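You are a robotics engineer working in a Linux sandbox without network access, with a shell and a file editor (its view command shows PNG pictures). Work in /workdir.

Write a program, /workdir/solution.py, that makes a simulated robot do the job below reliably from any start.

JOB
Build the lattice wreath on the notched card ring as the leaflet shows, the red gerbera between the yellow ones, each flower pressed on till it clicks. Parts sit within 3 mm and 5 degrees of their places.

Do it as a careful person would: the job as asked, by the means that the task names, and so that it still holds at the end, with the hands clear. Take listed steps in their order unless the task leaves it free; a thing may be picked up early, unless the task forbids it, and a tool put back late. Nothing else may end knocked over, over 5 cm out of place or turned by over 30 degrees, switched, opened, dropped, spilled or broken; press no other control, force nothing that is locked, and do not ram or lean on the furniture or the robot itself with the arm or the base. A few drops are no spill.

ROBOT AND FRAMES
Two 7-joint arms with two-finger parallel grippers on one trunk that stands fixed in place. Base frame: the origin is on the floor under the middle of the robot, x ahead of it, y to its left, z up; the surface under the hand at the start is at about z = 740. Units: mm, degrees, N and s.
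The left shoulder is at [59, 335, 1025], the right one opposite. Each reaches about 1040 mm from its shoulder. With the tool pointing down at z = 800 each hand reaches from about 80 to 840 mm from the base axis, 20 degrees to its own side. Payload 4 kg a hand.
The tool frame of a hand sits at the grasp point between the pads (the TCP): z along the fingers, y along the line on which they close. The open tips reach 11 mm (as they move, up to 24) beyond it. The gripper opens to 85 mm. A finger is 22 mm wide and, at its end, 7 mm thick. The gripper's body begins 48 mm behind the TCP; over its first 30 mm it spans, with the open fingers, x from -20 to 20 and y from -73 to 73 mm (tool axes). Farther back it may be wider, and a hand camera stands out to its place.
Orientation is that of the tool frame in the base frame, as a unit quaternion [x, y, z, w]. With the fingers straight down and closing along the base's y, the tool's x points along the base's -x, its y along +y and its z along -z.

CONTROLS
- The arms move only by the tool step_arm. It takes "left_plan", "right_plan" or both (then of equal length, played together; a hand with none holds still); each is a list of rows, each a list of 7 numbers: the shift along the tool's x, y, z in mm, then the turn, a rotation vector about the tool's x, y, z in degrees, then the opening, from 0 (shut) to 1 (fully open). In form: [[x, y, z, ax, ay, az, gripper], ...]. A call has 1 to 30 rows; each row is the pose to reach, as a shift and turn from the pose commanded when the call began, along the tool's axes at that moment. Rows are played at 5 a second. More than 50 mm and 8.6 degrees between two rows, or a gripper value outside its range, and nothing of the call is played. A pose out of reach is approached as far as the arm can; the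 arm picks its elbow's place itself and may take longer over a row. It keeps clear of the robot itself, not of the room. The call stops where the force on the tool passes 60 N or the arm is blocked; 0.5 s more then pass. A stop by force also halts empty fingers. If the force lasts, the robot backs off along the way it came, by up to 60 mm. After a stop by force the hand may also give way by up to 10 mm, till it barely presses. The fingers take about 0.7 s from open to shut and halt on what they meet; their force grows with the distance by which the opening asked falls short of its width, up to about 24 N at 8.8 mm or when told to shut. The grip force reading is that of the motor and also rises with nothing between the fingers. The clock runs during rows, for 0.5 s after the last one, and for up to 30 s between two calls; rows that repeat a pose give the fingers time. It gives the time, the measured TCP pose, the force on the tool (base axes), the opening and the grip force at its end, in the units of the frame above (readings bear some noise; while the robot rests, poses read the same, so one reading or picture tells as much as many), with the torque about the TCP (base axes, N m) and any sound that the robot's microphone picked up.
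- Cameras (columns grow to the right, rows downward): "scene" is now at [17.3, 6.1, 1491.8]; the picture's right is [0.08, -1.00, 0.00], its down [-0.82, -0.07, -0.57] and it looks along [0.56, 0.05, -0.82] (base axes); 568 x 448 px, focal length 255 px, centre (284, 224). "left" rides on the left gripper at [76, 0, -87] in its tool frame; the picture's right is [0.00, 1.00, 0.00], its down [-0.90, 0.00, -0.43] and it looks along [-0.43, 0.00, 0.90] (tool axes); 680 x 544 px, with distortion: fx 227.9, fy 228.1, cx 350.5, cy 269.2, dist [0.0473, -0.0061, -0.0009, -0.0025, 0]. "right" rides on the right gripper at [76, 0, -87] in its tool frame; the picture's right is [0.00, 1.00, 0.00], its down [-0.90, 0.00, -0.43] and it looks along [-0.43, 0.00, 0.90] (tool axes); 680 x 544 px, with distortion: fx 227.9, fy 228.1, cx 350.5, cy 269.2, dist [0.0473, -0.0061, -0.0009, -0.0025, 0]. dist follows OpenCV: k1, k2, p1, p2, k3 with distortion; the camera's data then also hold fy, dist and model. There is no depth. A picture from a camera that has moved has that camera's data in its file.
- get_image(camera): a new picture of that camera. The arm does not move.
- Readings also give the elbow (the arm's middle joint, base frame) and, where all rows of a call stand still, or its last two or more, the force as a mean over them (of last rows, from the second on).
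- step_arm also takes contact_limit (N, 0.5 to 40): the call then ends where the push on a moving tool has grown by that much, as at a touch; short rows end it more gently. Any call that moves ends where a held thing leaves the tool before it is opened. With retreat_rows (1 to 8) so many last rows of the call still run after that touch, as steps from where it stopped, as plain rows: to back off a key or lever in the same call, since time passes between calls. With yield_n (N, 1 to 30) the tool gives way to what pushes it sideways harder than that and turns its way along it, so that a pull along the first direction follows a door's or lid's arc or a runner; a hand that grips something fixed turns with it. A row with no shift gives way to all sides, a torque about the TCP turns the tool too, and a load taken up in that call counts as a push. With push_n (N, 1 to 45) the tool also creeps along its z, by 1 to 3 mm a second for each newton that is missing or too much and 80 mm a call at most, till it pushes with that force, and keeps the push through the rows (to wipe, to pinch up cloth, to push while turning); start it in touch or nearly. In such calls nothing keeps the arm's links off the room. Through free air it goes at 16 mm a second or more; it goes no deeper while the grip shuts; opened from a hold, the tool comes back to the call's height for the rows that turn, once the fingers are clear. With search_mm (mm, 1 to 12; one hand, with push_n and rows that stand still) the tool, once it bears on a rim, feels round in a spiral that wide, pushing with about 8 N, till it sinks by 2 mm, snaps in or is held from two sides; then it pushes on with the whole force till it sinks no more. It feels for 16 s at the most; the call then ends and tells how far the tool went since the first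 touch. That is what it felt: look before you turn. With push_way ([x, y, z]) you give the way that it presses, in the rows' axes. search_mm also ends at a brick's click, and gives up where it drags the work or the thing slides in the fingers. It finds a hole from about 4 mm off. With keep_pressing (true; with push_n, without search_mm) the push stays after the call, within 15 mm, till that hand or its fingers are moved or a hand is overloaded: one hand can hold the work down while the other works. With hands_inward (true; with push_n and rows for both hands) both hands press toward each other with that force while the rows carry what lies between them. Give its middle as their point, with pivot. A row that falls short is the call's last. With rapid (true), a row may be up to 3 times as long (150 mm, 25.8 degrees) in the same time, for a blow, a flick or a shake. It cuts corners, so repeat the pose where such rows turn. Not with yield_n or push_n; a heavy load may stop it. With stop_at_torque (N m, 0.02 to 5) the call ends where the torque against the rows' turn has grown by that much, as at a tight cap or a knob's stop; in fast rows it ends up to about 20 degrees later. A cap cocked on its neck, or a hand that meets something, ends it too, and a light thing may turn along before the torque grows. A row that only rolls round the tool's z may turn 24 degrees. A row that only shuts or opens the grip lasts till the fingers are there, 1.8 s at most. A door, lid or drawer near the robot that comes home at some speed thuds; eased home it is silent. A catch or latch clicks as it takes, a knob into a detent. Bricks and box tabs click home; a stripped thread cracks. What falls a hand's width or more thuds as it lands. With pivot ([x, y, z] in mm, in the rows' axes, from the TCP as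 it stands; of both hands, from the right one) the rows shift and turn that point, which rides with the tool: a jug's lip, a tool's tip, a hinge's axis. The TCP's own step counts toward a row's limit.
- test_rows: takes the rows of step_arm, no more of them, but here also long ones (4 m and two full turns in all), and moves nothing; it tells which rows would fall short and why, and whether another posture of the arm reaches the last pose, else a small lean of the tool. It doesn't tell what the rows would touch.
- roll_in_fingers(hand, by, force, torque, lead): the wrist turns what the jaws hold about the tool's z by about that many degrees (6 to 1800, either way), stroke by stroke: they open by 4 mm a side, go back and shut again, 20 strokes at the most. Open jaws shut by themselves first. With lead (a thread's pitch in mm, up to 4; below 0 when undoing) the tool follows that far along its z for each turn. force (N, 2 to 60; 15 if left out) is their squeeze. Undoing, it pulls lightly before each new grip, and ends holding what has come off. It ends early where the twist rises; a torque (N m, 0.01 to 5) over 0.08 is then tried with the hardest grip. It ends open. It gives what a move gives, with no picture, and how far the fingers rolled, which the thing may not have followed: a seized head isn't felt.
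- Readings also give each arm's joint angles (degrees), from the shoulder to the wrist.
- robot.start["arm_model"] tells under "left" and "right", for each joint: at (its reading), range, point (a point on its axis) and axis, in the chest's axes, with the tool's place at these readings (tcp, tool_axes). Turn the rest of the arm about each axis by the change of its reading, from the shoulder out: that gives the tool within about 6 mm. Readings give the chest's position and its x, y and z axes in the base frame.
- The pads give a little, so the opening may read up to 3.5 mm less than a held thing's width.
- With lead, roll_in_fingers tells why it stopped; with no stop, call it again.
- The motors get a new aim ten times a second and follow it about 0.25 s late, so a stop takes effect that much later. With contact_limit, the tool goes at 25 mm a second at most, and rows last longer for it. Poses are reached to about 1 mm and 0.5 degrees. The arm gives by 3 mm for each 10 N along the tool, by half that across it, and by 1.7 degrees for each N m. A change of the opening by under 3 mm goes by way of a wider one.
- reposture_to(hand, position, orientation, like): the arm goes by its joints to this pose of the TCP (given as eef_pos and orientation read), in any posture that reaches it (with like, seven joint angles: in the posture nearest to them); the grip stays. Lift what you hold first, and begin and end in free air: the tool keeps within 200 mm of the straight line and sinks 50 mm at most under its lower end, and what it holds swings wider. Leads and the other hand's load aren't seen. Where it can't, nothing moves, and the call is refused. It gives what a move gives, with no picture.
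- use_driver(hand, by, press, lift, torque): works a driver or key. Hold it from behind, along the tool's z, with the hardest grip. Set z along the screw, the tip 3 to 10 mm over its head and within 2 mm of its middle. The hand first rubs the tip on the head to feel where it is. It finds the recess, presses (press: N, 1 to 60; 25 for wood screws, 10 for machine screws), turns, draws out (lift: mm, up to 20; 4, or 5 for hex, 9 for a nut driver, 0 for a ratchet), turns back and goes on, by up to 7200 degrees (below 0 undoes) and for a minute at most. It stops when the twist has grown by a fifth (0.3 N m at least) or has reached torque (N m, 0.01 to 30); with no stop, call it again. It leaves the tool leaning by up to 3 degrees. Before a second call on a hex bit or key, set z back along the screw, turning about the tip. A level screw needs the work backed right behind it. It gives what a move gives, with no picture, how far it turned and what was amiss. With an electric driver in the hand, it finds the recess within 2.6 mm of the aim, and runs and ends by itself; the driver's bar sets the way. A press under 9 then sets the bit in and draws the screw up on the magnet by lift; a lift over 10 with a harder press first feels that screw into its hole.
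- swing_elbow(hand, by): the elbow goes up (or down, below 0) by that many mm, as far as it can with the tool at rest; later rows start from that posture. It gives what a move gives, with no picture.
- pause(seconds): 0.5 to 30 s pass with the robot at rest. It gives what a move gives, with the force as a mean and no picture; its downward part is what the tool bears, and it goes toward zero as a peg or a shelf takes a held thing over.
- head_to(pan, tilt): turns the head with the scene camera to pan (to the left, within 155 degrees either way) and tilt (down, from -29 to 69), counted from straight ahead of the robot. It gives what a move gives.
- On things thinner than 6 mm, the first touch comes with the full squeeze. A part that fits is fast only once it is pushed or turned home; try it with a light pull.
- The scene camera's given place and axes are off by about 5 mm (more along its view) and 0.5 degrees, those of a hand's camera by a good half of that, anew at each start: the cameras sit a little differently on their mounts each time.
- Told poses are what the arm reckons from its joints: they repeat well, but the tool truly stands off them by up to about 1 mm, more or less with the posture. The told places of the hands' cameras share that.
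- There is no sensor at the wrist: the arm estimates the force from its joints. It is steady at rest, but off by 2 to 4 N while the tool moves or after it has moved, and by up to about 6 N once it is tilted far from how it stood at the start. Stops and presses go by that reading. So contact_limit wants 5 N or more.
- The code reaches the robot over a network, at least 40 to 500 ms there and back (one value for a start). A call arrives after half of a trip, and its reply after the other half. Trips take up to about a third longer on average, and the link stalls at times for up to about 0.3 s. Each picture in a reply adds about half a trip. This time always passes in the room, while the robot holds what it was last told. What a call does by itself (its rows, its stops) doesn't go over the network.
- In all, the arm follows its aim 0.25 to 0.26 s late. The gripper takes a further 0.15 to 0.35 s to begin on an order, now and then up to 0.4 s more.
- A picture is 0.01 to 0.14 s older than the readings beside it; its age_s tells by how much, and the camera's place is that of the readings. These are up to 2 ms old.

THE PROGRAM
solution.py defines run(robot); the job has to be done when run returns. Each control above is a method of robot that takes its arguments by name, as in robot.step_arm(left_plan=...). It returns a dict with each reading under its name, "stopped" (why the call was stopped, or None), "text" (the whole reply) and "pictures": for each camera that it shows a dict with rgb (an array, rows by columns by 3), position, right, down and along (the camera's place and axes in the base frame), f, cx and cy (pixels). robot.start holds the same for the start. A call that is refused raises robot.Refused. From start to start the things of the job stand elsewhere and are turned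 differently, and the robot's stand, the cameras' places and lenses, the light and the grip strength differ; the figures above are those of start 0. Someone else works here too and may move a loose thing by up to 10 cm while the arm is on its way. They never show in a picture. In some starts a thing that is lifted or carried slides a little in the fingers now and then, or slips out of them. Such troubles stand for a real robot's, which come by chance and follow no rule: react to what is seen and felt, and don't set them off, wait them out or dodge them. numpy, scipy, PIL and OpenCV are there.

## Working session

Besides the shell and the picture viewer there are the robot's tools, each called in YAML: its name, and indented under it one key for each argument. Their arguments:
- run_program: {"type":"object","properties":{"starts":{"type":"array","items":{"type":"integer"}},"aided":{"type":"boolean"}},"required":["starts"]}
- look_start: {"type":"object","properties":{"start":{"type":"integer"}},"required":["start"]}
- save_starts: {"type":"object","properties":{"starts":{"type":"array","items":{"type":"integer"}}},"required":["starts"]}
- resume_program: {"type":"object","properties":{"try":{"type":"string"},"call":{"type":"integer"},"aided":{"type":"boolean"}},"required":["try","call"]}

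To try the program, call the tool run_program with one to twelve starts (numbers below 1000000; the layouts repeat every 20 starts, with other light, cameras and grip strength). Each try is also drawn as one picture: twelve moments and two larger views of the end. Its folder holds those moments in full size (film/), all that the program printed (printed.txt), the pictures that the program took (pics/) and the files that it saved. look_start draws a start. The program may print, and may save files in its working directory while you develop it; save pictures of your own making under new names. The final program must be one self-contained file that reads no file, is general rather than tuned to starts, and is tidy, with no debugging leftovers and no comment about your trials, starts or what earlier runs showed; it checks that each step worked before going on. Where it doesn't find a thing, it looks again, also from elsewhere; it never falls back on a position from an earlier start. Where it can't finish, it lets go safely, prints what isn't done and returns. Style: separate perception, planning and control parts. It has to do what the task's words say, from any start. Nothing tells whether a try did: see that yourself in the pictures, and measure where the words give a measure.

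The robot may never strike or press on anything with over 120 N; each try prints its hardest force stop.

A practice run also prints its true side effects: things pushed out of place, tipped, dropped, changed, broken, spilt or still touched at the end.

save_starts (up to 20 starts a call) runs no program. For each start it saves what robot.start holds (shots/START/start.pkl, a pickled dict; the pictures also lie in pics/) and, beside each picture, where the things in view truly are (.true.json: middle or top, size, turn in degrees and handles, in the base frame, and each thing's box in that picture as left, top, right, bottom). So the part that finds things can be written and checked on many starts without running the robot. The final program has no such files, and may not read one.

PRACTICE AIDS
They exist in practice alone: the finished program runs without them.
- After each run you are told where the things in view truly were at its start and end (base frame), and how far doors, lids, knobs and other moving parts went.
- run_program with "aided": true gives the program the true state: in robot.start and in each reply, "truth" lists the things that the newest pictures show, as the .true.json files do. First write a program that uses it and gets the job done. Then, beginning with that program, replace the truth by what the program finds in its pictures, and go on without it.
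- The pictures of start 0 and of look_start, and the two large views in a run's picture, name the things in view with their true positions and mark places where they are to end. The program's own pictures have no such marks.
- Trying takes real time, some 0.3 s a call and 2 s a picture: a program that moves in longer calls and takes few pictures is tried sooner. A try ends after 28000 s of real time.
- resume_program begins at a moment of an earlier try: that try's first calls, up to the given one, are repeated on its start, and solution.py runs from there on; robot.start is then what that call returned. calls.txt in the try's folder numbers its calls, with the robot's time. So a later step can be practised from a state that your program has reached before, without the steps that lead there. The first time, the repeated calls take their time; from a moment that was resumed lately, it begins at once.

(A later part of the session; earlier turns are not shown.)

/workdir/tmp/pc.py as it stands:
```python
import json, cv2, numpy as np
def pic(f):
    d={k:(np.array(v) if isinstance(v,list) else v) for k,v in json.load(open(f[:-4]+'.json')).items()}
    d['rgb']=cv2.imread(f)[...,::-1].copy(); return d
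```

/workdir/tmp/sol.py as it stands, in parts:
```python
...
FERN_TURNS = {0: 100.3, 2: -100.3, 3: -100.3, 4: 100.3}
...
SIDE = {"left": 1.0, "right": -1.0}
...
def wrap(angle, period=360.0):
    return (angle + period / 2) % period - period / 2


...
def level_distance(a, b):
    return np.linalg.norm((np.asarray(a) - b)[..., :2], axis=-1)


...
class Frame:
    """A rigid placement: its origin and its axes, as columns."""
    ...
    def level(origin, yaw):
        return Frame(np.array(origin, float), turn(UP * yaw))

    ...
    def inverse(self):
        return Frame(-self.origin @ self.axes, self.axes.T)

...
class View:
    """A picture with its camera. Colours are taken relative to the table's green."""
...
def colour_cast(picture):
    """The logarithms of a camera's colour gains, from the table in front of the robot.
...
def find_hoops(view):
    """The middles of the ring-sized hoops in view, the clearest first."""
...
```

run_program:
  starts: [2040,2041,2042,2043,2044,2045,2046,2047,2048,2049,2050,2051]

```text
start 2040: the program ran to its end; ended at 762 s after 438 calls; force stops 0; side effects: none; picture: runs/041_start2040/film.png
truly, at the start (base frame, mm): notched card ring middle [397.0, 50.0, 766.0], turned -90.0 degrees; long lattice stick middle [365.0, -127.0, 757.0], turned 1.0 degrees; long lattice stick middle [366.0, -154.0, 757.0], turned 1.0 degrees; long lattice stick middle [366.0, -181.0, 757.0], turned 1.0 degrees; short lattice stick middle [369.0, -289.0, 757.0], turned 1.0 degrees; short lattice stick middle [635.0, -183.0, 743.0], turned 111.0 degrees; long lattice stick middle [367.0, -208.0, 757.0], turned 1.0 degrees; long lattice stick middle [368.0, -235.0, 757.0], turned 1.0 degrees; long lattice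 stick middle [368.0, -262.0, 757.0], turned 1.0 degrees; short lattice stick middle [370.0, -343.0, 757.0], turned 1.0 degrees; short lattice stick middle [441.0, -473.0, 743.0], turned 166.0 degrees; bronze plait middle [405.0, 377.0, 747.0], turned -89.0 degrees; fern sprig middle [601.0, 145.0, 744.0], turned 90.0 degrees; fern sprig middle [669.0, -1.0, 744.0], turned -87.0 degrees; fern sprig middle [597.0, -142.0, 749.0], turned -169.0 degrees; fern sprig middle [637.0, -280.0, 744.0], turned 153.0 degrees
truly, at the end (base frame, mm): notched card ring middle [377.0, 77.0, 766.0], turned -90.0 degrees; long lattice stick middle [376.0, 76.0, 748.0], turned 90.0 degrees; long lattice stick middle [414.0, 76.0, 748.0], turned 90.0 degrees; long lattice stick middle [339.0, 76.0, 748.0], turned 90.0 degrees; short lattice stick middle [301.0, 77.0, 748.0], turned 90.0 degrees; short lattice stick middle [453.0, 77.0, 748.0], turned 90.0 degrees; long lattice stick middle [376.0, 77.0, 755.0], turned -180.0 degrees; long lattice stick middle [376.0, 39.0, 755.0], turned -180.0 degrees; long lattice stick middle [375.0, 115.0, 755.0], turned -180.0 degrees; short lattice stick middle [375.0, 153.0, 755.0], turned 0.0 degrees; short lattice stick middle [377.0, 1.0, 755.0], turned -180.0 degrees; bronze plait middle [376.0, 77.0, 767.0], turned -90.0 degrees; fern sprig middle [503.0, 104.0, 778.0], turned 92.0 degrees; fern sprig middle [349.0, -50.0, 778.0], turned 178.0 degrees; fern sprig middle [362.0, 206.0, 778.0], turned 17.0 degrees; fern sprig middle [247.0, 90.0, 778.0], turned -106.0 degrees
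The wreath is built.

start 2041: the program ran to its end; ended at 660 s after 395 calls; force stops 0; side effects: none; picture: runs/041_start2041/film.png
truly, at the start (base frame, mm): notched card ring middle [447.0, -18.0, 766.0], turned -90.0 degrees; long lattice stick middle [429.0, -227.0, 757.0], turned -5.0 degrees; long lattice stick middle [426.0, -254.0, 757.0], turned -5.0 degrees; long lattice stick middle [424.0, -281.0, 757.0], turned -5.0 degrees; short lattice stick middle [414.0, -388.0, 757.0], turned -5.0 degrees; short lattice stick middle [411.0, -415.0, 757.0], turned -5.0 degrees; long lattice stick middle [421.0, -308.0, 757.0], turned -5.0 degrees; long lattice stick middle [419.0, -335.0, 757.0], turned -5.0 degrees; long lattice stick middle [416.0, -362.0, 757.0], turned -5.0 degrees; short lattice stick middle [702.0, -292.0, 743.0], turned -155.0 degrees; short lattice stick middle [624.0, -502.0, 743.0], turned 178.0 degrees; bronze plait middle [428.0, 344.0, 747.0], turned -88.0 degrees; fern sprig middle [651.0, 113.0, 744.0], turned -106.0 degrees; fern sprig middle [651.0, -38.0, 744.0], turned -71.0 degrees; fern sprig middle [720.0, -314.0, 744.0], turned 26.0 degrees; fern sprig middle [630.0, -435.0, 744.0], turned -14.0 degrees
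truly, at the end (base frame, mm): notched card ring middle [439.0, -19.0, 766.0], turned -89.0 degrees; long lattice stick middle [438.0, -19.0, 748.0], turned 91.0 degrees; long lattice stick middle [477.0, -18.0, 748.0], turned 91.0 degrees; long lattice stick middle [400.0, -19.0, 748.0], turned 91.0 degrees; short lattice stick middle [362.0, -20.0, 748.0], turned 91.0 degrees; short lattice stick middle [439.0, -94.0, 755.0], turned 1.0 degrees; long lattice stick middle [438.0, -18.0, 755.0], turned 1.0 degrees; long lattice stick middle [439.0, -56.0, 755.0], turned 1.0 degrees; long lattice stick middle [437.0, 19.0, 755.0], turned 1.0 degrees; short lattice stick middle [514.0, -18.0, 748.0], turned -89.0 degrees; short lattice stick middle [436.0, 57.0, 755.0], turned -179.0 degrees; bronze plait middle [438.0, -18.0, 767.0], turned -89.0 degrees; fern sprig middle [308.0, -8.0, 778.0], turned -105.0 degrees; fern sprig middle [413.0, -146.0, 778.0], turned 180.0 degrees; fern sprig middle [564.0, 11.0, 778.0], turned 93.0 degrees; fern sprig middle [422.0, 110.0, 778.0], turned 17.0 degrees
The wreath is built.

start 2042: the program ran to its end; ended at 653 s after 420 calls; force stops 0; side effects: none; picture: runs/041_start2042/film.png
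truly, at the start (base frame, mm): notched card ring middle [497.0, 100.0, 766.0], turned -90.0 degrees; long lattice stick middle [479.0, -86.0, 757.0], turned 0.0 degrees; long lattice stick middle [479.0, -113.0, 757.0], turned 0.0 degrees; long lattice stick middle [479.0, -140.0, 757.0], turned 0.0 degrees; short lattice stick middle [478.0, -248.0, 757.0], turned 0.0 degrees; short lattice stick middle [478.0, -275.0, 757.0], turned 0.0 degrees; long lattice stick middle [479.0, -167.0, 757.0], turned 0.0 degrees; long lattice stick middle [478.0, -194.0, 757.0], turned 0.0 degrees; long lattice stick middle [478.0, -221.0, 757.0], turned 0.0 degrees; short lattice stick middle [442.0, -412.0, 743.0], turned -7.0 degrees; short lattice stick middle [815.0, -236.0, 747.0], turned -163.0 degrees; bronze plait middle [483.0, 439.0, 747.0], turned -89.0 degrees; fern sprig middle [688.0, 219.0, 744.0], turned 100.0 degrees; fern sprig middle [718.0, 27.0, 744.0], turned 110.0 degrees; fern sprig middle [701.0, -113.0, 744.0], turned -160.0 degrees; fern sprig middle [753.0, -256.0, 744.0], turned 175.0 degrees
truly, at the end (base frame, mm): notched card ring middle [501.0, 103.0, 766.0], turned -88.0 degrees; long lattice stick middle [501.0, 103.0, 748.0], turned -88.0 degrees; long lattice stick middle [539.0, 104.0, 748.0], turned -88.0 degrees; long lattice stick middle [462.0, 101.0, 748.0], turned 92.0 degrees; short lattice stick middle [577.0, 106.0, 748.0], turned -88.0 degrees; short lattice stick middle [425.0, 100.0, 748.0], turned 92.0 degrees; long lattice stick middle [501.0, 103.0, 755.0], turned 2.0 degrees; long lattice stick middle [503.0, 65.0, 755.0], turned 3.0 degrees; long lattice stick middle [499.0, 141.0, 755.0], turned -177.0 degrees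; short lattice stick middle [505.0, 27.0, 755.0], turned 3.0 degrees; short lattice stick middle [498.0, 179.0, 755.0], turned -177.0 degrees; bronze plait middle [502.0, 103.0, 767.0], turned -88.0 degrees; fern sprig middle [627.0, 136.0, 778.0], turned 92.0 degrees; fern sprig middle [483.0, 231.0, 778.0], turned 18.0 degrees; fern sprig middle [373.0, 110.0, 778.0], turned -103.0 degrees; fern sprig middle [480.0, -26.0, 778.0], turned -179.0 degrees
Trouble with a fern: the fingers closed to 0 mm, not 16
The wreath is built.

start 2043: the program ran to its end; ended at 786 s after 440 calls; force stops 0; side effects: none; picture: runs/041_start2043/film.png
truly, at the start (base frame, mm): notched card ring middle [486.0, -2.0, 766.0], turned -89.0 degrees; long lattice stick middle [466.0, -184.0, 757.0], turned 1.0 degrees; long lattice stick middle [467.0, -211.0, 757.0], turned 1.0 degrees; long lattice stick middle [467.0, -238.0, 757.0], turned 1.0 degrees; short lattice stick middle [470.0, -346.0, 757.0], turned 1.0 degrees; short lattice stick middle [529.0, -511.0, 743.0], turned 9.0 degrees; long lattice stick middle [468.0, -265.0, 757.0], turned 1.0 degrees; long lattice stick middle [469.0, -292.0, 757.0], turned 1.0 degrees; long lattice stick middle [469.0, -319.0, 757.0], turned 1.0 degrees; short lattice stick middle [706.0, -378.0, 743.0], turned -90.0 degrees; short lattice stick middle [472.0, -427.0, 757.0], turned 1.0 degrees; bronze plait middle [487.0, 345.0, 747.0], turned -87.0 degrees; fern sprig middle [704.0, 138.0, 744.0], turned -86.0 degrees; fern sprig middle [700.0, -19.0, 744.0], turned -94.0 degrees; fern sprig middle [708.0, -159.0, 744.0], turned -120.0 degrees; fern sprig middle [741.0, -339.0, 748.0], turned 32.0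 degrees
truly, at the end (base frame, mm): notched card ring middle [494.0, -7.0, 766.0], turned -90.0 degrees; long lattice stick middle [494.0, -7.0, 748.0], turned 90.0 degrees; long lattice stick middle [531.0, -7.0, 748.0], turned 90.0 degrees; long lattice stick middle [456.0, -7.0, 748.0], turned 90.0 degrees; short lattice stick middle [570.0, -7.0, 748.0], turned 90.0 degrees; short lattice stick middle [494.0, -83.0, 755.0], turned 0.0 degrees; long lattice stick middle [494.0, -7.0, 755.0], turned 0.0 degrees; long lattice stick middle [494.0, -45.0, 755.0], turned 0.0 degrees; long lattice stick middle [493.0, 31.0, 755.0], turned 0.0 degrees; short lattice stick middle [494.0, 69.0, 755.0], turned -180.0 degrees; short lattice stick middle [418.0, -8.0, 748.0], turned 90.0 degrees; bronze plait middle [494.0, -7.0, 767.0], turned -90.0 degrees; fern sprig middle [467.0, -134.0, 778.0], turned 178.0 degrees; fern sprig middle [480.0, 122.0, 778.0], turned 16.0 degrees; fern sprig middle [365.0, 6.0, 778.0], turned -106.0 degrees; fern sprig middle [619.0, 20.0, 778.0], turned 93.0 degrees
Trouble with a fern: the fingers closed to 0 mm, not 16
The wreath is built.

start 2044: the program ran to its end; ended at 736 s after 430 calls; force stops 0; side effects: none; picture: runs/041_start2044/film.png
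truly, at the start (base frame, mm): notched card ring middle [379.0, -58.0, 766.0], turned -88.0 degrees; long lattice stick middle [379.0, -241.0, 757.0], turned 0.0 degrees; long lattice stick middle [379.0, -268.0, 757.0], turned 0.0 degrees; long lattice stick middle [380.0, -295.0, 757.0], turned 0.0 degrees; short lattice stick middle [381.0, -403.0, 757.0], turned 0.0 degrees; short lattice stick middle [385.0, -580.0, 743.0], turned -19.0 degrees; long lattice stick middle [380.0, -322.0, 757.0], turned 0.0 degrees; long lattice stick middle [380.0, -349.0, 757.0], turned 0.0 degrees; long lattice stick middle [380.0, -376.0, 757.0], turned 0.0 degrees; short lattice stick middle [381.0, -457.0, 757.0], turned 0.0 degrees; short lattice stick middle [602.0, -401.0, 746.0], turned 82.0 degrees; bronze plait middle [395.0, 298.0, 747.0], turned -89.0 degrees; fern sprig middle [579.0, -11.0, 744.0], turned -99.0 degrees; fern sprig middle [649.0, -22.0, 744.0], turned 85.0 degrees; fern sprig middle [601.0, -174.0, 744.0], turned 40.0 degrees; fern sprig middle [577.0, -495.0, 744.0], turned 102.0 degrees
truly, at the end (base frame, mm): notched card ring middle [378.0, -68.0, 766.0], turned -86.0 degrees; long lattice stick middle [378.0, -69.0, 748.0], turned 94.0 degrees; long lattice stick middle [416.0, -67.0, 748.0], turned 94.0 degrees; long lattice stick middle [340.0, -71.0, 748.0], turned 94.0 degrees; short lattice stick middle [302.0, -74.0, 748.0], turned 94.0 degrees; short lattice stick middle [373.0, 7.0, 755.0], turned 4.0 degrees; long lattice stick middle [378.0, -68.0, 755.0], turned 4.0 degrees; long lattice stick middle [380.0, -106.0, 755.0], turned 4.0 degrees; long lattice stick middle [375.0, -30.0, 755.0], turned 4.0 degrees; short lattice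 stick middle [383.0, -144.0, 755.0], turned 4.0 degrees; short lattice stick middle [454.0, -64.0, 748.0], turned 94.0 degrees; bronze plait middle [378.0, -69.0, 767.0], turned -86.0 degrees; fern sprig middle [359.0, -197.0, 778.0], turned -178.0 degrees; fern sprig middle [249.0, -64.0, 778.0], turned -102.0 degrees; fern sprig middle [502.0, -33.0, 778.0], turned 96.0 degrees; fern sprig middle [356.0, 59.0, 778.0], turned 20.0 degrees
Trouble with a fern: the fingers closed to 0 mm, not 16
The wreath is built.

start 2045: the program ran to its end; ended at 783 s after 449 calls; force stops 0; side effects: none; picture: runs/041_start2045/film.png
truly, at the start (base frame, mm): notched card ring middle [434.0, 19.0, 766.0], turned -92.0 degrees; long lattice stick middle [441.0, -176.0, 757.0], turned -8.0 degrees; long lattice stick middle [437.0, -202.0, 757.0], turned -8.0 degrees; long lattice stick middle [433.0, -229.0, 757.0], turned -8.0 degrees; short lattice stick middle [419.0, -336.0, 757.0], turned -8.0 degrees; short lattice stick middle [415.0, -363.0, 757.0], turned -8.0 degrees; long lattice stick middle [430.0, -256.0, 757.0], turned -8.0 degrees; long lattice stick middle [426.0, -283.0, 757.0], turned -8.0 degrees; long lattice stick middle [423.0, -309.0, 757.0], turned -8.0 degrees; short lattice stick middle [649.0, -355.0, 747.0], turned 99.0 degrees; short lattice stick middle [384.0, -485.0, 746.0], turned 38.0 degrees; bronze plait middle [460.0, 378.0, 747.0], turned -91.0 degrees; fern sprig middle [653.0, 189.0, 744.0], turned -95.0 degrees; fern sprig middle [630.0, 8.0, 744.0], turned -84.0 degrees; fern sprig middle [735.0, -264.0, 744.0], turned -77.0 degrees; fern sprig middle [636.0, -343.0, 744.0], turned 177.0 degrees
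truly, at the end (base frame, mm): notched card ring middle [428.0, 19.0, 766.0], turned -92.0 degrees; long lattice stick middle [428.0, 19.0, 748.0], turned 88.0 degrees; long lattice stick middle [466.0, 17.0, 748.0], turned 88.0 degrees; long lattice stick middle [390.0, 20.0, 748.0], turned 88.0 degrees; short lattice stick middle [504.0, 16.0, 748.0], turned 88.0 degrees; short lattice stick middle [352.0, 21.0, 748.0], turned 88.0 degrees; long lattice stick middle [428.0, 19.0, 755.0], turned -2.0 degrees; long lattice stick middle [426.0, -19.0, 755.0], turned -2.0 degrees; long lattice stick middle [429.0, 57.0, 755.0], turned -2.0 degrees; short lattice stick middle [426.0, -57.0, 755.0], turned 178.0 degrees; short lattice stick middle [430.0, 95.0, 755.0], turned 178.0 degrees; bronze plait middle [427.0, 18.0, 767.0], turned -92.0 degrees; fern sprig middle [396.0, -107.0, 778.0], turned 176.0 degrees; fern sprig middle [556.0, 42.0, 778.0], turned 90.0 degrees; fern sprig middle [419.0, 148.0, 778.0], turned 14.0 degrees; fern sprig middle [299.0, 37.0, 778.0], turned -108.0 degrees
Trouble with a fern: the fingers closed to 20 mm, not 16
Trouble with a fern: it slipped out of the fingers
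The wreath is built.

start 2046: the program ran to its end; ended at 679 s after 422 calls; force stops 0; side effects: none; picture: runs/041_start2046/film.png
truly, at the start (base frame, mm): notched card ring middle [397.0, 0.0, 766.0], turned -90.0 degrees; long lattice stick middle [388.0, -193.0, 757.0], turned 0.0 degrees; long lattice stick middle [388.0, -220.0, 757.0], turned 0.0 degrees; long lattice stick middle [388.0, -247.0, 757.0], turned 0.0 degrees; short lattice stick middle [405.0, -538.0, 743.0], turned 11.0 degrees; short lattice stick middle [388.0, -382.0, 757.0], turned 0.0 degrees; long lattice stick middle [388.0, -274.0, 757.0], turned 0.0 degrees; long lattice stick middle [388.0, -301.0, 757.0], turned 0.0 degrees; long lattice stick middle [388.0, -328.0, 757.0], turned 0.0 degrees; short lattice stick middle [388.0, -409.0, 757.0], turned 0.0 degrees; short lattice stick middle [619.0, -387.0, 743.0], turned 83.0 degrees; bronze plait middle [401.0, 337.0, 747.0], turned -90.0 degrees; fern sprig middle [611.0, 197.0, 744.0], turned 98.0 degrees; fern sprig middle [697.0, -319.0, 744.0], turned 45.0 degrees; fern sprig middle [572.0, -209.0, 744.0], turned -40.0 degrees; fern sprig middle [599.0, -338.0, 744.0], turned -101.0 degrees
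truly, at the end (base frame, mm): notched card ring middle [390.0, 1.0, 766.0], turned -89.0 degrees; long lattice stick middle [390.0, 1.0, 748.0], turned 91.0 degrees; long lattice stick middle [428.0, 2.0, 748.0], turned 91.0 degrees; long lattice stick middle [352.0, 0.0, 748.0], turned 91.0 degrees; short lattice stick middle [388.0, 77.0, 755.0], turned -179.0 degrees; short lattice stick middle [314.0, 0.0, 748.0], turned 91.0 degrees; long lattice stick middle [389.0, 0.0, 755.0], turned -179.0 degrees; long lattice stick middle [390.0, -37.0, 755.0], turned 1.0 degrees; long lattice stick middle [389.0, 39.0, 755.0], turned 1.0 degrees; short lattice stick middle [391.0, -75.0, 755.0], turned 1.0 degrees; short lattice stick middle [466.0, 3.0, 748.0], turned 91.0 degrees; bronze plait middle [390.0, 1.0, 767.0], turned -89.0 degrees; fern sprig middle [515.0, 31.0, 778.0], turned 93.0 degrees; fern sprig middle [260.0, 12.0, 778.0], turned -106.0 degrees; fern sprig middle [374.0, 130.0, 778.0], turned 18.0 degrees; fern sprig middle [365.0, -126.0, 778.0], turned 179.0 degrees
The wreath is built.

start 2047: the program ran to its end; ended at 766 s after 427 calls; force stops 0; side effects: none; picture: runs/041_start2047/film.png
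truly, at the start (base frame, mm): notched card ring middle [397.0, -50.0, 766.0], turned -90.0 degrees; long lattice stick middle [370.0, -226.0, 757.0], turned 2.0 degrees; long lattice stick middle [371.0, -253.0, 757.0], turned 2.0 degrees; long lattice stick middle [372.0, -280.0, 757.0], turned 2.0 degrees; short lattice stick middle [375.0, -387.0, 757.0], turned 2.0 degrees; short lattice stick middle [376.0, -414.0, 757.0], turned 2.0 degrees; long lattice stick middle [373.0, -306.0, 757.0], turned 2.0 degrees; long lattice stick middle [373.0, -333.0, 757.0], turned 2.0 degrees; long lattice stick middle [374.0, -360.0, 757.0], turned 2.0 degrees; short lattice stick middle [687.0, -452.0, 743.0], turned -101.0 degrees; short lattice stick middle [463.0, -603.0, 743.0], turned 176.0 degrees; bronze plait middle [389.0, 308.0, 747.0], turned -90.0 degrees; fern sprig middle [622.0, 18.0, 744.0], turned 13.0 degrees; fern sprig middle [561.0, -345.0, 744.0], turned -87.0 degrees; fern sprig middle [653.0, -311.0, 744.0], turned -103.0 degrees; fern sprig middle [614.0, -486.0, 744.0], turned -16.0 degrees
truly, at the end (base frame, mm): notched card ring middle [398.0, -53.0, 766.0], turned -89.0 degrees; long lattice stick middle [398.0, -54.0, 748.0], turned 91.0 degrees; long lattice stick middle [436.0, -53.0, 748.0], turned 91.0 degrees; long lattice stick middle [360.0, -54.0, 748.0], turned 91.0 degrees; short lattice stick middle [474.0, -52.0, 748.0], turned 91.0 degrees; short lattice stick middle [322.0, -55.0, 748.0], turned 91.0 degrees; long lattice stick middle [398.0, -54.0, 755.0], turned 1.0 degrees; long lattice stick middle [399.0, -91.0, 755.0], turned 1.0 degrees; long lattice stick middle [397.0, -16.0, 755.0], turned 1.0 degrees; short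 lattice stick middle [399.0, -129.0, 755.0], turned -179.0 degrees; short lattice stick middle [396.0, 22.0, 755.0], turned -179.0 degrees; bronze plait middle [398.0, -53.0, 767.0], turned -89.0 degrees; fern sprig middle [268.0, -42.0, 778.0], turned -105.0 degrees; fern sprig middle [382.0, 76.0, 778.0], turned 18.0 degrees; fern sprig middle [523.0, -23.0, 778.0], turned 93.0 degrees; fern sprig middle [373.0, -180.0, 778.0], turned 179.0 degrees
Trouble with a fern: it slipped out of the fingers
The wreath is built.

start 2048: the program ran to its end; ended at 741 s after 480 calls; force stops 0; side effects: none; picture: runs/041_start2048/film.png
truly, at the start (base frame, mm): notched card ring middle [427.0, 84.0, 766.0], turned -89.0 degrees; long lattice stick middle [427.0, -114.0, 757.0], turned 1.0 degrees; long lattice stick middle [428.0, -141.0, 757.0], turned 1.0 degrees; long lattice stick middle [428.0, -168.0, 757.0], turned 1.0 degrees; short lattice stick middle [657.0, -226.0, 746.0], turned -95.0 degrees; short lattice stick middle [431.0, -303.0, 757.0], turned 1.0 degrees; long lattice stick middle [429.0, -195.0, 757.0], turned 1.0 degrees; long lattice stick middle [429.0, -222.0, 757.0], turned 1.0 degrees; long lattice stick middle [430.0, -249.0, 757.0], turned 1.0 degrees; short lattice stick middle [432.0, -330.0, 757.0], turned 1.0 degrees; short lattice stick middle [449.0, -454.0, 746.0], turned 62.0 degrees; bronze plait middle [436.0, 448.0, 747.0], turned -94.0 degrees; fern sprig middle [679.0, 86.0, 744.0], turned -86.0 degrees; fern sprig middle [674.0, -223.0, 751.0], turned -25.0 degrees; fern sprig middle [673.0, -121.0, 745.0], turned 13.0 degrees; fern sprig middle [434.0, -455.0, 752.0], turned -160.0 degrees
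truly, at the end (base frame, mm): notched card ring middle [420.0, 85.0, 766.0], turned -87.0 degrees; long lattice stick middle [420.0, 85.0, 748.0], turned 93.0 degrees; long lattice stick middle [458.0, 87.0, 748.0], turned 93.0 degrees; long lattice stick middle [381.0, 83.0, 748.0], turned 93.0 degrees; short lattice stick middle [344.0, 82.0, 748.0], turned -87.0 degrees; short lattice stick middle [495.0, 88.0, 748.0], turned 93.0 degrees; long lattice stick middle [420.0, 85.0, 755.0], turned 3.0 degrees; long lattice stick middle [421.0, 47.0, 755.0], turned 3.0 degrees; long lattice stick middle [417.0, 123.0, 755.0], turned 3.0 degrees; short lattice stick middle [423.0, 9.0, 755.0], turned 3.0 degrees; short lattice stick middle [416.0, 160.0, 755.0], turned -177.0 degrees; bronze plait middle [419.0, 84.0, 767.0], turned -87.0 degrees; fern sprig middle [290.0, 92.0, 778.0], turned -103.0 degrees; fern sprig middle [545.0, 118.0, 778.0], turned 95.0 degrees; fern sprig middle [400.0, 213.0, 778.0], turned 19.0 degrees; fern sprig middle [398.0, -43.0, 778.0], turned -179.0 degrees
Trouble with the plait: it slipped out of the fingers
The wreath is built.

start 2049: the program ran to its end; ended at 722 s after 433 calls; force stops 0; side effects: none; picture: runs/041_start2049/film.png
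truly, at the start (base frame, mm): notched card ring middle [383.0, 35.0, 766.0], turned -86.0 degrees; long lattice stick middle [370.0, -174.0, 757.0], turned -1.0 degrees; long lattice stick middle [369.0, -201.0, 757.0], turned -1.0 degrees; long lattice stick middle [369.0, -228.0, 757.0], turned -1.0 degrees; short lattice stick middle [629.0, -238.0, 743.0], turned 167.0 degrees; short lattice stick middle [506.0, -521.0, 743.0], turned 19.0 degrees; long lattice stick middle [368.0, -255.0, 757.0], turned -1.0 degrees; long lattice stick middle [367.0, -282.0, 757.0], turned -1.0 degrees; long lattice stick middle [367.0, -309.0, 757.0], turned -1.0 degrees; short lattice stick middle [365.0, -390.0, 757.0], turned -1.0 degrees; short lattice stick middle [364.0, -417.0, 757.0], turned -1.0 degrees; bronze plait middle [400.0, 380.0, 747.0], turned -89.0 degrees; fern sprig middle [654.0, 89.0, 744.0], turned -107.0 degrees; fern sprig middle [640.0, -40.0, 744.0], turned 46.0 degrees; fern sprig middle [626.0, -156.0, 744.0], turned -3.0 degrees; fern sprig middle [609.0, -385.0, 744.0], turned 98.0 degrees
truly, at the end (base frame, mm): notched card ring middle [386.0, 36.0, 766.0], turned -86.0 degrees; long lattice stick middle [386.0, 36.0, 748.0], turned 94.0 degrees; long lattice stick middle [424.0, 39.0, 748.0], turned 94.0 degrees; long lattice stick middle [348.0, 32.0, 748.0], turned 94.0 degrees; short lattice stick middle [461.0, 41.0, 748.0], turned -86.0 degrees; short lattice stick middle [380.0, 112.0, 755.0], turned -176.0 degrees; long lattice stick middle [386.0, 36.0, 755.0], turned -176.0 degrees; long lattice stick middle [389.0, -2.0, 755.0], turned -176.0 degrees; long lattice stick middle [383.0, 73.0, 755.0], turned -176.0 degrees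; short lattice stick middle [310.0, 30.0, 748.0], turned 94.0 degrees; short lattice stick middle [392.0, -40.0, 755.0], turned 4.0 degrees; bronze plait middle [386.0, 36.0, 767.0], turned -85.0 degrees; fern sprig middle [256.0, 39.0, 778.0], turned -102.0 degrees; fern sprig middle [368.0, -93.0, 778.0], turned -178.0 degrees; fern sprig middle [363.0, 164.0, 778.0], turned 20.0 degrees; fern sprig middle [510.0, 73.0, 778.0], turned 97.0 degrees
Trouble with the plait: it slipped out of the fingers
Trouble with the plait: it slipped out of the fingers
The wreath is built.

start 2050: the program ran to its end; ended at 801 s after 415 calls; force stops 0; side effects: none; picture: runs/041_start2050/film.png
truly, at the start (base frame, mm): notched card ring middle [442.0, 7.0, 766.0], turned -91.0 degrees; long lattice stick middle [420.0, -177.0, 757.0], turned 2.0 degrees; long lattice stick middle [421.0, -204.0, 757.0], turned 2.0 degrees; long lattice stick middle [422.0, -231.0, 757.0], turned 2.0 degrees; short lattice stick middle [425.0, -338.0, 757.0], turned 2.0 degrees; short lattice stick middle [426.0, -365.0, 757.0], turned 2.0 degrees; long lattice stick middle [423.0, -258.0, 757.0], turned 2.0 degrees; long lattice stick middle [423.0, -284.0, 757.0], turned 2.0 degrees; long lattice stick middle [424.0, -311.0, 757.0], turned 2.0 degrees; short lattice stick middle [427.0, -392.0, 757.0], turned 2.0 degrees; short lattice stick middle [695.0, -334.0, 746.0], turned -109.0 degrees; bronze plait middle [443.0, 389.0, 747.0], turned -86.0 degrees; fern sprig middle [678.0, 150.0, 744.0], turned -112.0 degrees; fern sprig middle [642.0, 16.0, 744.0], turned -104.0 degrees; fern sprig middle [697.0, -193.0, 744.0], turned 170.0 degrees; fern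 sprig middle [659.0, -419.0, 744.0], turned -173.0 degrees
truly, at the end (base frame, mm): notched card ring middle [438.0, 16.0, 766.0], turned -90.0 degrees; long lattice stick middle [438.0, 17.0, 748.0], turned 90.0 degrees; long lattice stick middle [476.0, 17.0, 748.0], turned 90.0 degrees; long lattice stick middle [400.0, 16.0, 748.0], turned 90.0 degrees; short lattice stick middle [514.0, 17.0, 748.0], turned 90.0 degrees; short lattice stick middle [362.0, 16.0, 748.0], turned 90.0 degrees; long lattice stick middle [438.0, 16.0, 755.0], turned 0.0 degrees; long lattice stick middle [438.0, -22.0, 755.0], turned 0.0 degrees; long lattice stick middle [437.0, 54.0, 755.0], turned 0.0 degrees; short lattice stick middle [438.0, -60.0, 755.0], turned 0.0 degrees; short lattice stick middle [437.0, 92.0, 755.0], turned 0.0 degrees; bronze plait middle [437.0, 17.0, 767.0], turned -90.0 degrees; fern sprig middle [564.0, 44.0, 778.0], turned 92.0 degrees; fern sprig middle [411.0, -111.0, 778.0], turned 179.0 degrees; fern sprig middle [424.0, 145.0, 778.0], turned 16.0 degrees; fern sprig middle [309.0, 29.0, 778.0], turned -105.0 degrees
Trouble with a fern: the fingers closed to 0 mm, not 16
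The wreath is built.

start 2051: the program ran to its end; ended at 662 s after 429 calls; force stops 0; side effects: none; picture: runs/041_start2051/film.png
truly, at the start (base frame, mm): notched card ring middle [397.0, 0.0, 766.0], turned -90.0 degrees; long lattice stick middle [394.0, -185.0, 757.0], turned 6.0 degrees; long lattice stick middle [397.0, -212.0, 757.0], turned 6.0 degrees; long lattice stick middle [400.0, -239.0, 757.0], turned 6.0 degrees; short lattice stick middle [411.0, -346.0, 757.0], turned 6.0 degrees; short lattice stick middle [608.0, -167.0, 748.0], turned -102.0 degrees; long lattice stick middle [402.0, -266.0, 757.0], turned 6.0 degrees; long lattice stick middle [405.0, -292.0, 757.0], turned 6.0 degrees; long lattice stick middle [408.0, -319.0, 757.0], turned 6.0 degrees; short lattice stick middle [382.0, -531.0, 743.0], turned 7.0 degrees; short lattice stick middle [419.0, -427.0, 757.0], turned 6.0 degrees; bronze plait middle [393.0, 334.0, 747.0], turned -91.0 degrees; fern sprig middle [609.0, 107.0, 744.0], turned -91.0 degrees; fern sprig middle [629.0, -101.0, 744.0], turned -85.0 degrees; fern sprig middle [677.0, -322.0, 744.0], turned 24.0 degrees; fern sprig middle [645.0, -415.0, 744.0], turned -14.0 degrees
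truly, at the end (base frame, mm): notched card ring middle [402.0, -8.0, 766.0], turned -89.0 degrees; long lattice stick middle [402.0, -7.0, 748.0], turned 91.0 degrees; long lattice stick middle [441.0, -7.0, 748.0], turned 91.0 degrees; long lattice stick middle [364.0, -9.0, 748.0], turned 91.0 degrees; short lattice stick middle [478.0, -6.0, 748.0], turned 91.0 degrees; short lattice stick middle [327.0, -9.0, 748.0], turned -89.0 degrees; long lattice stick middle [402.0, -8.0, 755.0], turned 1.0 degrees; long lattice stick middle [403.0, -45.0, 755.0], turned 1.0 degrees; long lattice stick middle [401.0, 30.0, 755.0], turned 1.0 degrees; short lattice stick middle [401.0, 69.0, 755.0], turned 1.0 degrees; short lattice stick middle [405.0, -83.0, 755.0], turned 1.0 degrees; bronze plait middle [403.0, -8.0, 767.0], turned -88.0 degrees; fern sprig middle [273.0, 3.0, 778.0], turned -105.0 degrees; fern sprig middle [387.0, 120.0, 778.0], turned 17.0 degrees; fern sprig middle [529.0, 23.0, 778.0], turned 93.0 degrees; fern sprig middle [378.0, -135.0, 778.0], turned 179.0 degrees
Trouble with a short stick: the fingers closed to 0 mm, not 7
The wreath is built.
```

```bash
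cd /workdir/tmp; cat fin2.py; python3 fin2.py 041; ls ../runs/041_start2040 ../runs/041_start2040/film
```

```text
"""Crops of the finished wreaths from the last film picture: python3 fin2.py 027"""
import sys, glob, json, cv2, numpy as np
tiles=[]
for run in sys.argv[1:]:
  for d in sorted(glob.glob(f'/workdir/runs/{run}_start*'), key=lambda s:int(s.split('start')[-1])):
    f=sorted(glob.glob(d+'/film/*.png'))[-1]
    im=cv2.imread(f); b,g,r=[im[...,k].astype(float)+1 for k in range(3)]
    red=cv2.GaussianBlur(((r>2.0*g)&(r>1.7*b)&(r>120)&(b>0.7*g)).astype(np.float32),(0,0),3)
    yel=cv2.GaussianBlur(((g>0.8*r)&(g>1.7*b)&(r>150)).astype(np.float32),(0,0),14)
    y,x=np.unravel_index((red*yel).argmax(),red.shape)
    x-=20;y+=20
    t=cv2.resize(cv2.getRectSubPix(im,(104,92),(float(x),float(y))),None,fx=3,fy=3,interpolation=cv2.INTER_CUBIC)
    cv2.putText(t,d.split('start')[-1],(5,20),0,0.7,(255,0,255),2); tiles.append(t)
while len(tiles)%6: tiles.append(tiles[0]*0)
cv2.imwrite('o.png',np.vstack([np.hstack(tiles[i:i+6]) for i in range(0,len(tiles),6)]))
../runs/041_start2040:
calls.txt
film
film.png
pics
printed.txt
solution.py

../runs/041_start2040/film:
00_0s.png
01_28s.png
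02_56s.png
03_100s.png
04_140s.png
05_176s.png
06_250s.png
07_310s.png
08_427s.png
09_593s.png
10_658s.png
11_762s.png
```

View /workdir/tmp/o.png

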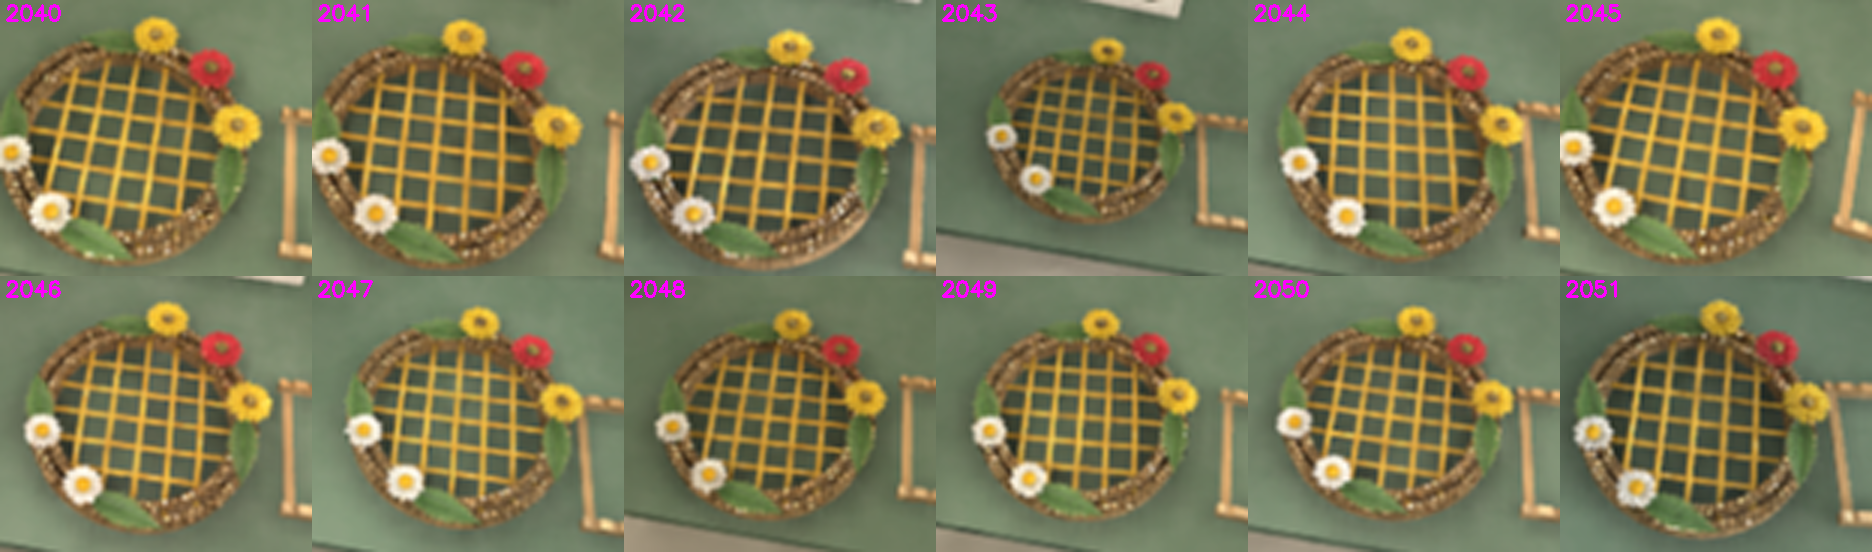

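View /workdir/runs/041_start2040/film.png

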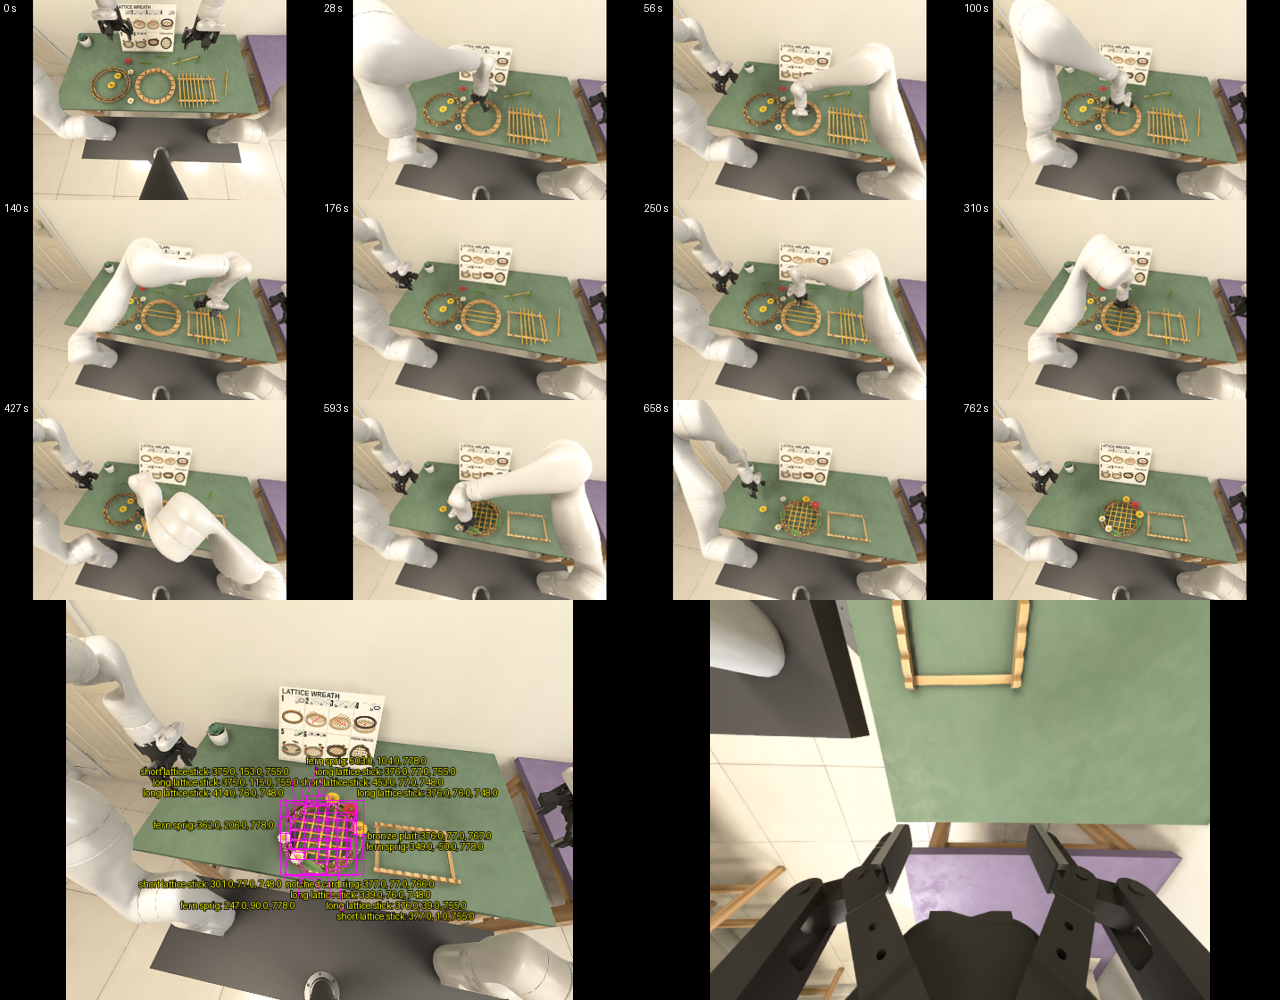

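```bash
cd /workdir/tmp; cat > t91.py <<'EOF'
import sys,glob,json
from sol import *
from pc import pic
d='../runs/'+sys.argv[1]
cast={h:colour_cast(pic(f'{d}/pics/000_{h}.png')) for h in SIDE}
last=np.array([397,50,740.])
for f in sorted(glob.glob(d+'/pics/*.png')):
    n,h=f.split('/')[-1][:-4].split('_')
    if h=='scene' or n=='000': continue
    p=pic(f)
    if level_distance(p['position'],last)>130: continue
    v=View(p,cast[h],opening=40.)
    H=[m for m in find_hoops(v) if level_distance(m,last)<60]
    if H: print(n,h[0],H[0][:2].round(),end=' | ')
EOF
python3 t91.py 041_start2040; echo; head -c 600 ../runs/041_start2040/calls.txt
```

```text
009 l [400.  53.] | 016 l [384.  77.] | 018 l [389.  83.] | 021 l [382.  78.] | 024 l [378.  73.] | 027 l [384.  73.] | 032 r [382.  77.] | 039 r [383.  76.] | 044 r [386.  78.] | 046 r [380.  76.] | 050 r [384.  77.] | 057 l [385.  75.] | 067 l [386.  82.] | 077 l [384.  75.] | 087 l [388.  84.] | 094 l [382.  74.] | 106 l [382.  83.] | 113 l [385.  77.] | 133 r [384.  77.] | 165 r [389.  74.] | 172 r [386.  80.] | 183 r [383.  81.] | 190 r [386.  79.] | 203 l [374.  74.] | 224 l [372.  75.] | 232 l [385.  79.] | 245 l [373.  76.] | 251 l [381.  76.] | 288 r [385.  74.] | 302 r [384.  74.] | 315 l [382.  79.] | 317 l [379.  82.] | 
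1 3.3 s step_arm
2 6.6 s step_arm
3 8.0 s head_to
4 8.2 s get_image
5 9.8 s head_to
6 10.0 s get_image
7 13.4 s step_arm
8 13.6 s get_image
9 15.7 s step_arm
10 17.7 s swing_elbow
11 20.0 s step_arm
12 21.8 s step_arm
13 22.0 s get_image
14 24.8 s step_arm
15 25.0 s get_image
16 27.7 s step_arm
17 27.9 s get_image
18 30.5 s step_arm
19 32.5 s swing_elbow
20 32.7 s get_image
21 35.6 s step_arm
22 35.8 s get_image
23 44.0 s step_arm
24 45.1 s step_arm
25 48.9 s step_arm
26 49.1 s get_image
27 51.7 s step_arm
28 53.5 s swing_elbow
29 55.9 s step_arm
30 57.7 s step_arm
31 57.9 s get_image
32 60.7 
```

```bash
cd /workdir/tmp; cat > tol.py <<'EOF'
"""stdin rows: start  ring x y yaw  plait x y yaw  4 x (fern x y yaw)"""
import sys
from sol import *
for line in sys.stdin:
    s,*a=line.split(); a=np.array(a,float).reshape(-1,3)
    R=Frame.level([*a[0,:2],0],a[0,2]+90).inverse(); out=[]
    for x,y,yaw in a[2:]:
        p=R([x,y,0]); f=min(map(fern_seat,FERN_TURNS),key=lambda f:level_distance(f([46.5,0,0]),p))
        out.append((level_distance(f([46.5,0,0]),p),abs(wrap(yaw+R.yaw-f.yaw))))
    print(s,'plait %.1f mm %.0f deg'%(level_distance(a[1],a[0]),abs(a[1,2]-a[0,2])),'ferns %.1f mm %.1f deg'%tuple(np.max(out,axis=0)))
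EOF
python3 tol.py <<'EOF'
2040 377 77 -90 376 77 -90 503 104 92 349 -50 178 362 206 17 247 90 -106
2041 439 -19 -89 438 -18 -89 308 -8 -105 413 -146 180 564 11 93 422 110 17
2042 501 103 -88 502 103 -88 627 136 92 483 231 18 373 110 -103 480 -26 -179
2043 494 -7 -90 494 -7 -90 467 -134 178 480 122 16 365 6 -106 619 20 93
2044 378 -68 -86 378 -69 -86 359 -197 -178 249 -64 -102 502 -33 96 356 59 20
2045 428 19 -92 427 18 -92 396 -107 176 556 42 90 419 148 14 299 37 -108
2046 390 1 -89 390 1 -89 515 31 93 260 12 -106 374 130 18 365 -126 179
2047 398 -53 -89 398 -53 -89 268 -42 -105 382 76 18 523 -23 93 373 -180 179
2048 420 85 -87 419 84 -87 290 92 -103 545 118 95 400 213 19 398 -43 -179
2049 386 36 -86 386 36 -85 256 39 -102 368 -93 -178 363 164 20 510 73 97
2050 438 16 -90 437 17 -90 564 44 92 411 -111 179 424 145 16 309 29 -105
2051 402 -8 -89 403 -8 -88 273 3 -105 387 120 17 529 23 93 378 -135 179
EOF
```

```text
2040 plait 1.0 mm 0 deg ferns 1.7 mm 0.8 deg
2041 plait 1.4 mm 0 deg ferns 1.7 mm 0.8 deg
2042 plait 1.0 mm 0 deg ferns 2.5 mm 1.8 deg
2043 plait 0.0 mm 0 deg ferns 2.1 mm 1.2 deg
2044 plait 1.0 mm 0 deg ferns 1.4 mm 0.2 deg
2045 plait 1.4 mm 0 deg ferns 0.7 mm 0.2 deg
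2046 plait 0.0 mm 0 deg ferns 1.7 mm 0.8 deg
2047 plait 0.0 mm 0 deg ferns 1.7 mm 0.8 deg
2048 plait 1.4 mm 0 deg ferns 1.5 mm 0.2 deg
2049 plait 0.0 mm 1 deg ferns 1.3 mm 1.2 deg
2050 plait 1.4 mm 0 deg ferns 1.3 mm 1.2 deg
2051 plait 1.0 mm 1 deg ferns 1.6 mm 0.2 deg
```

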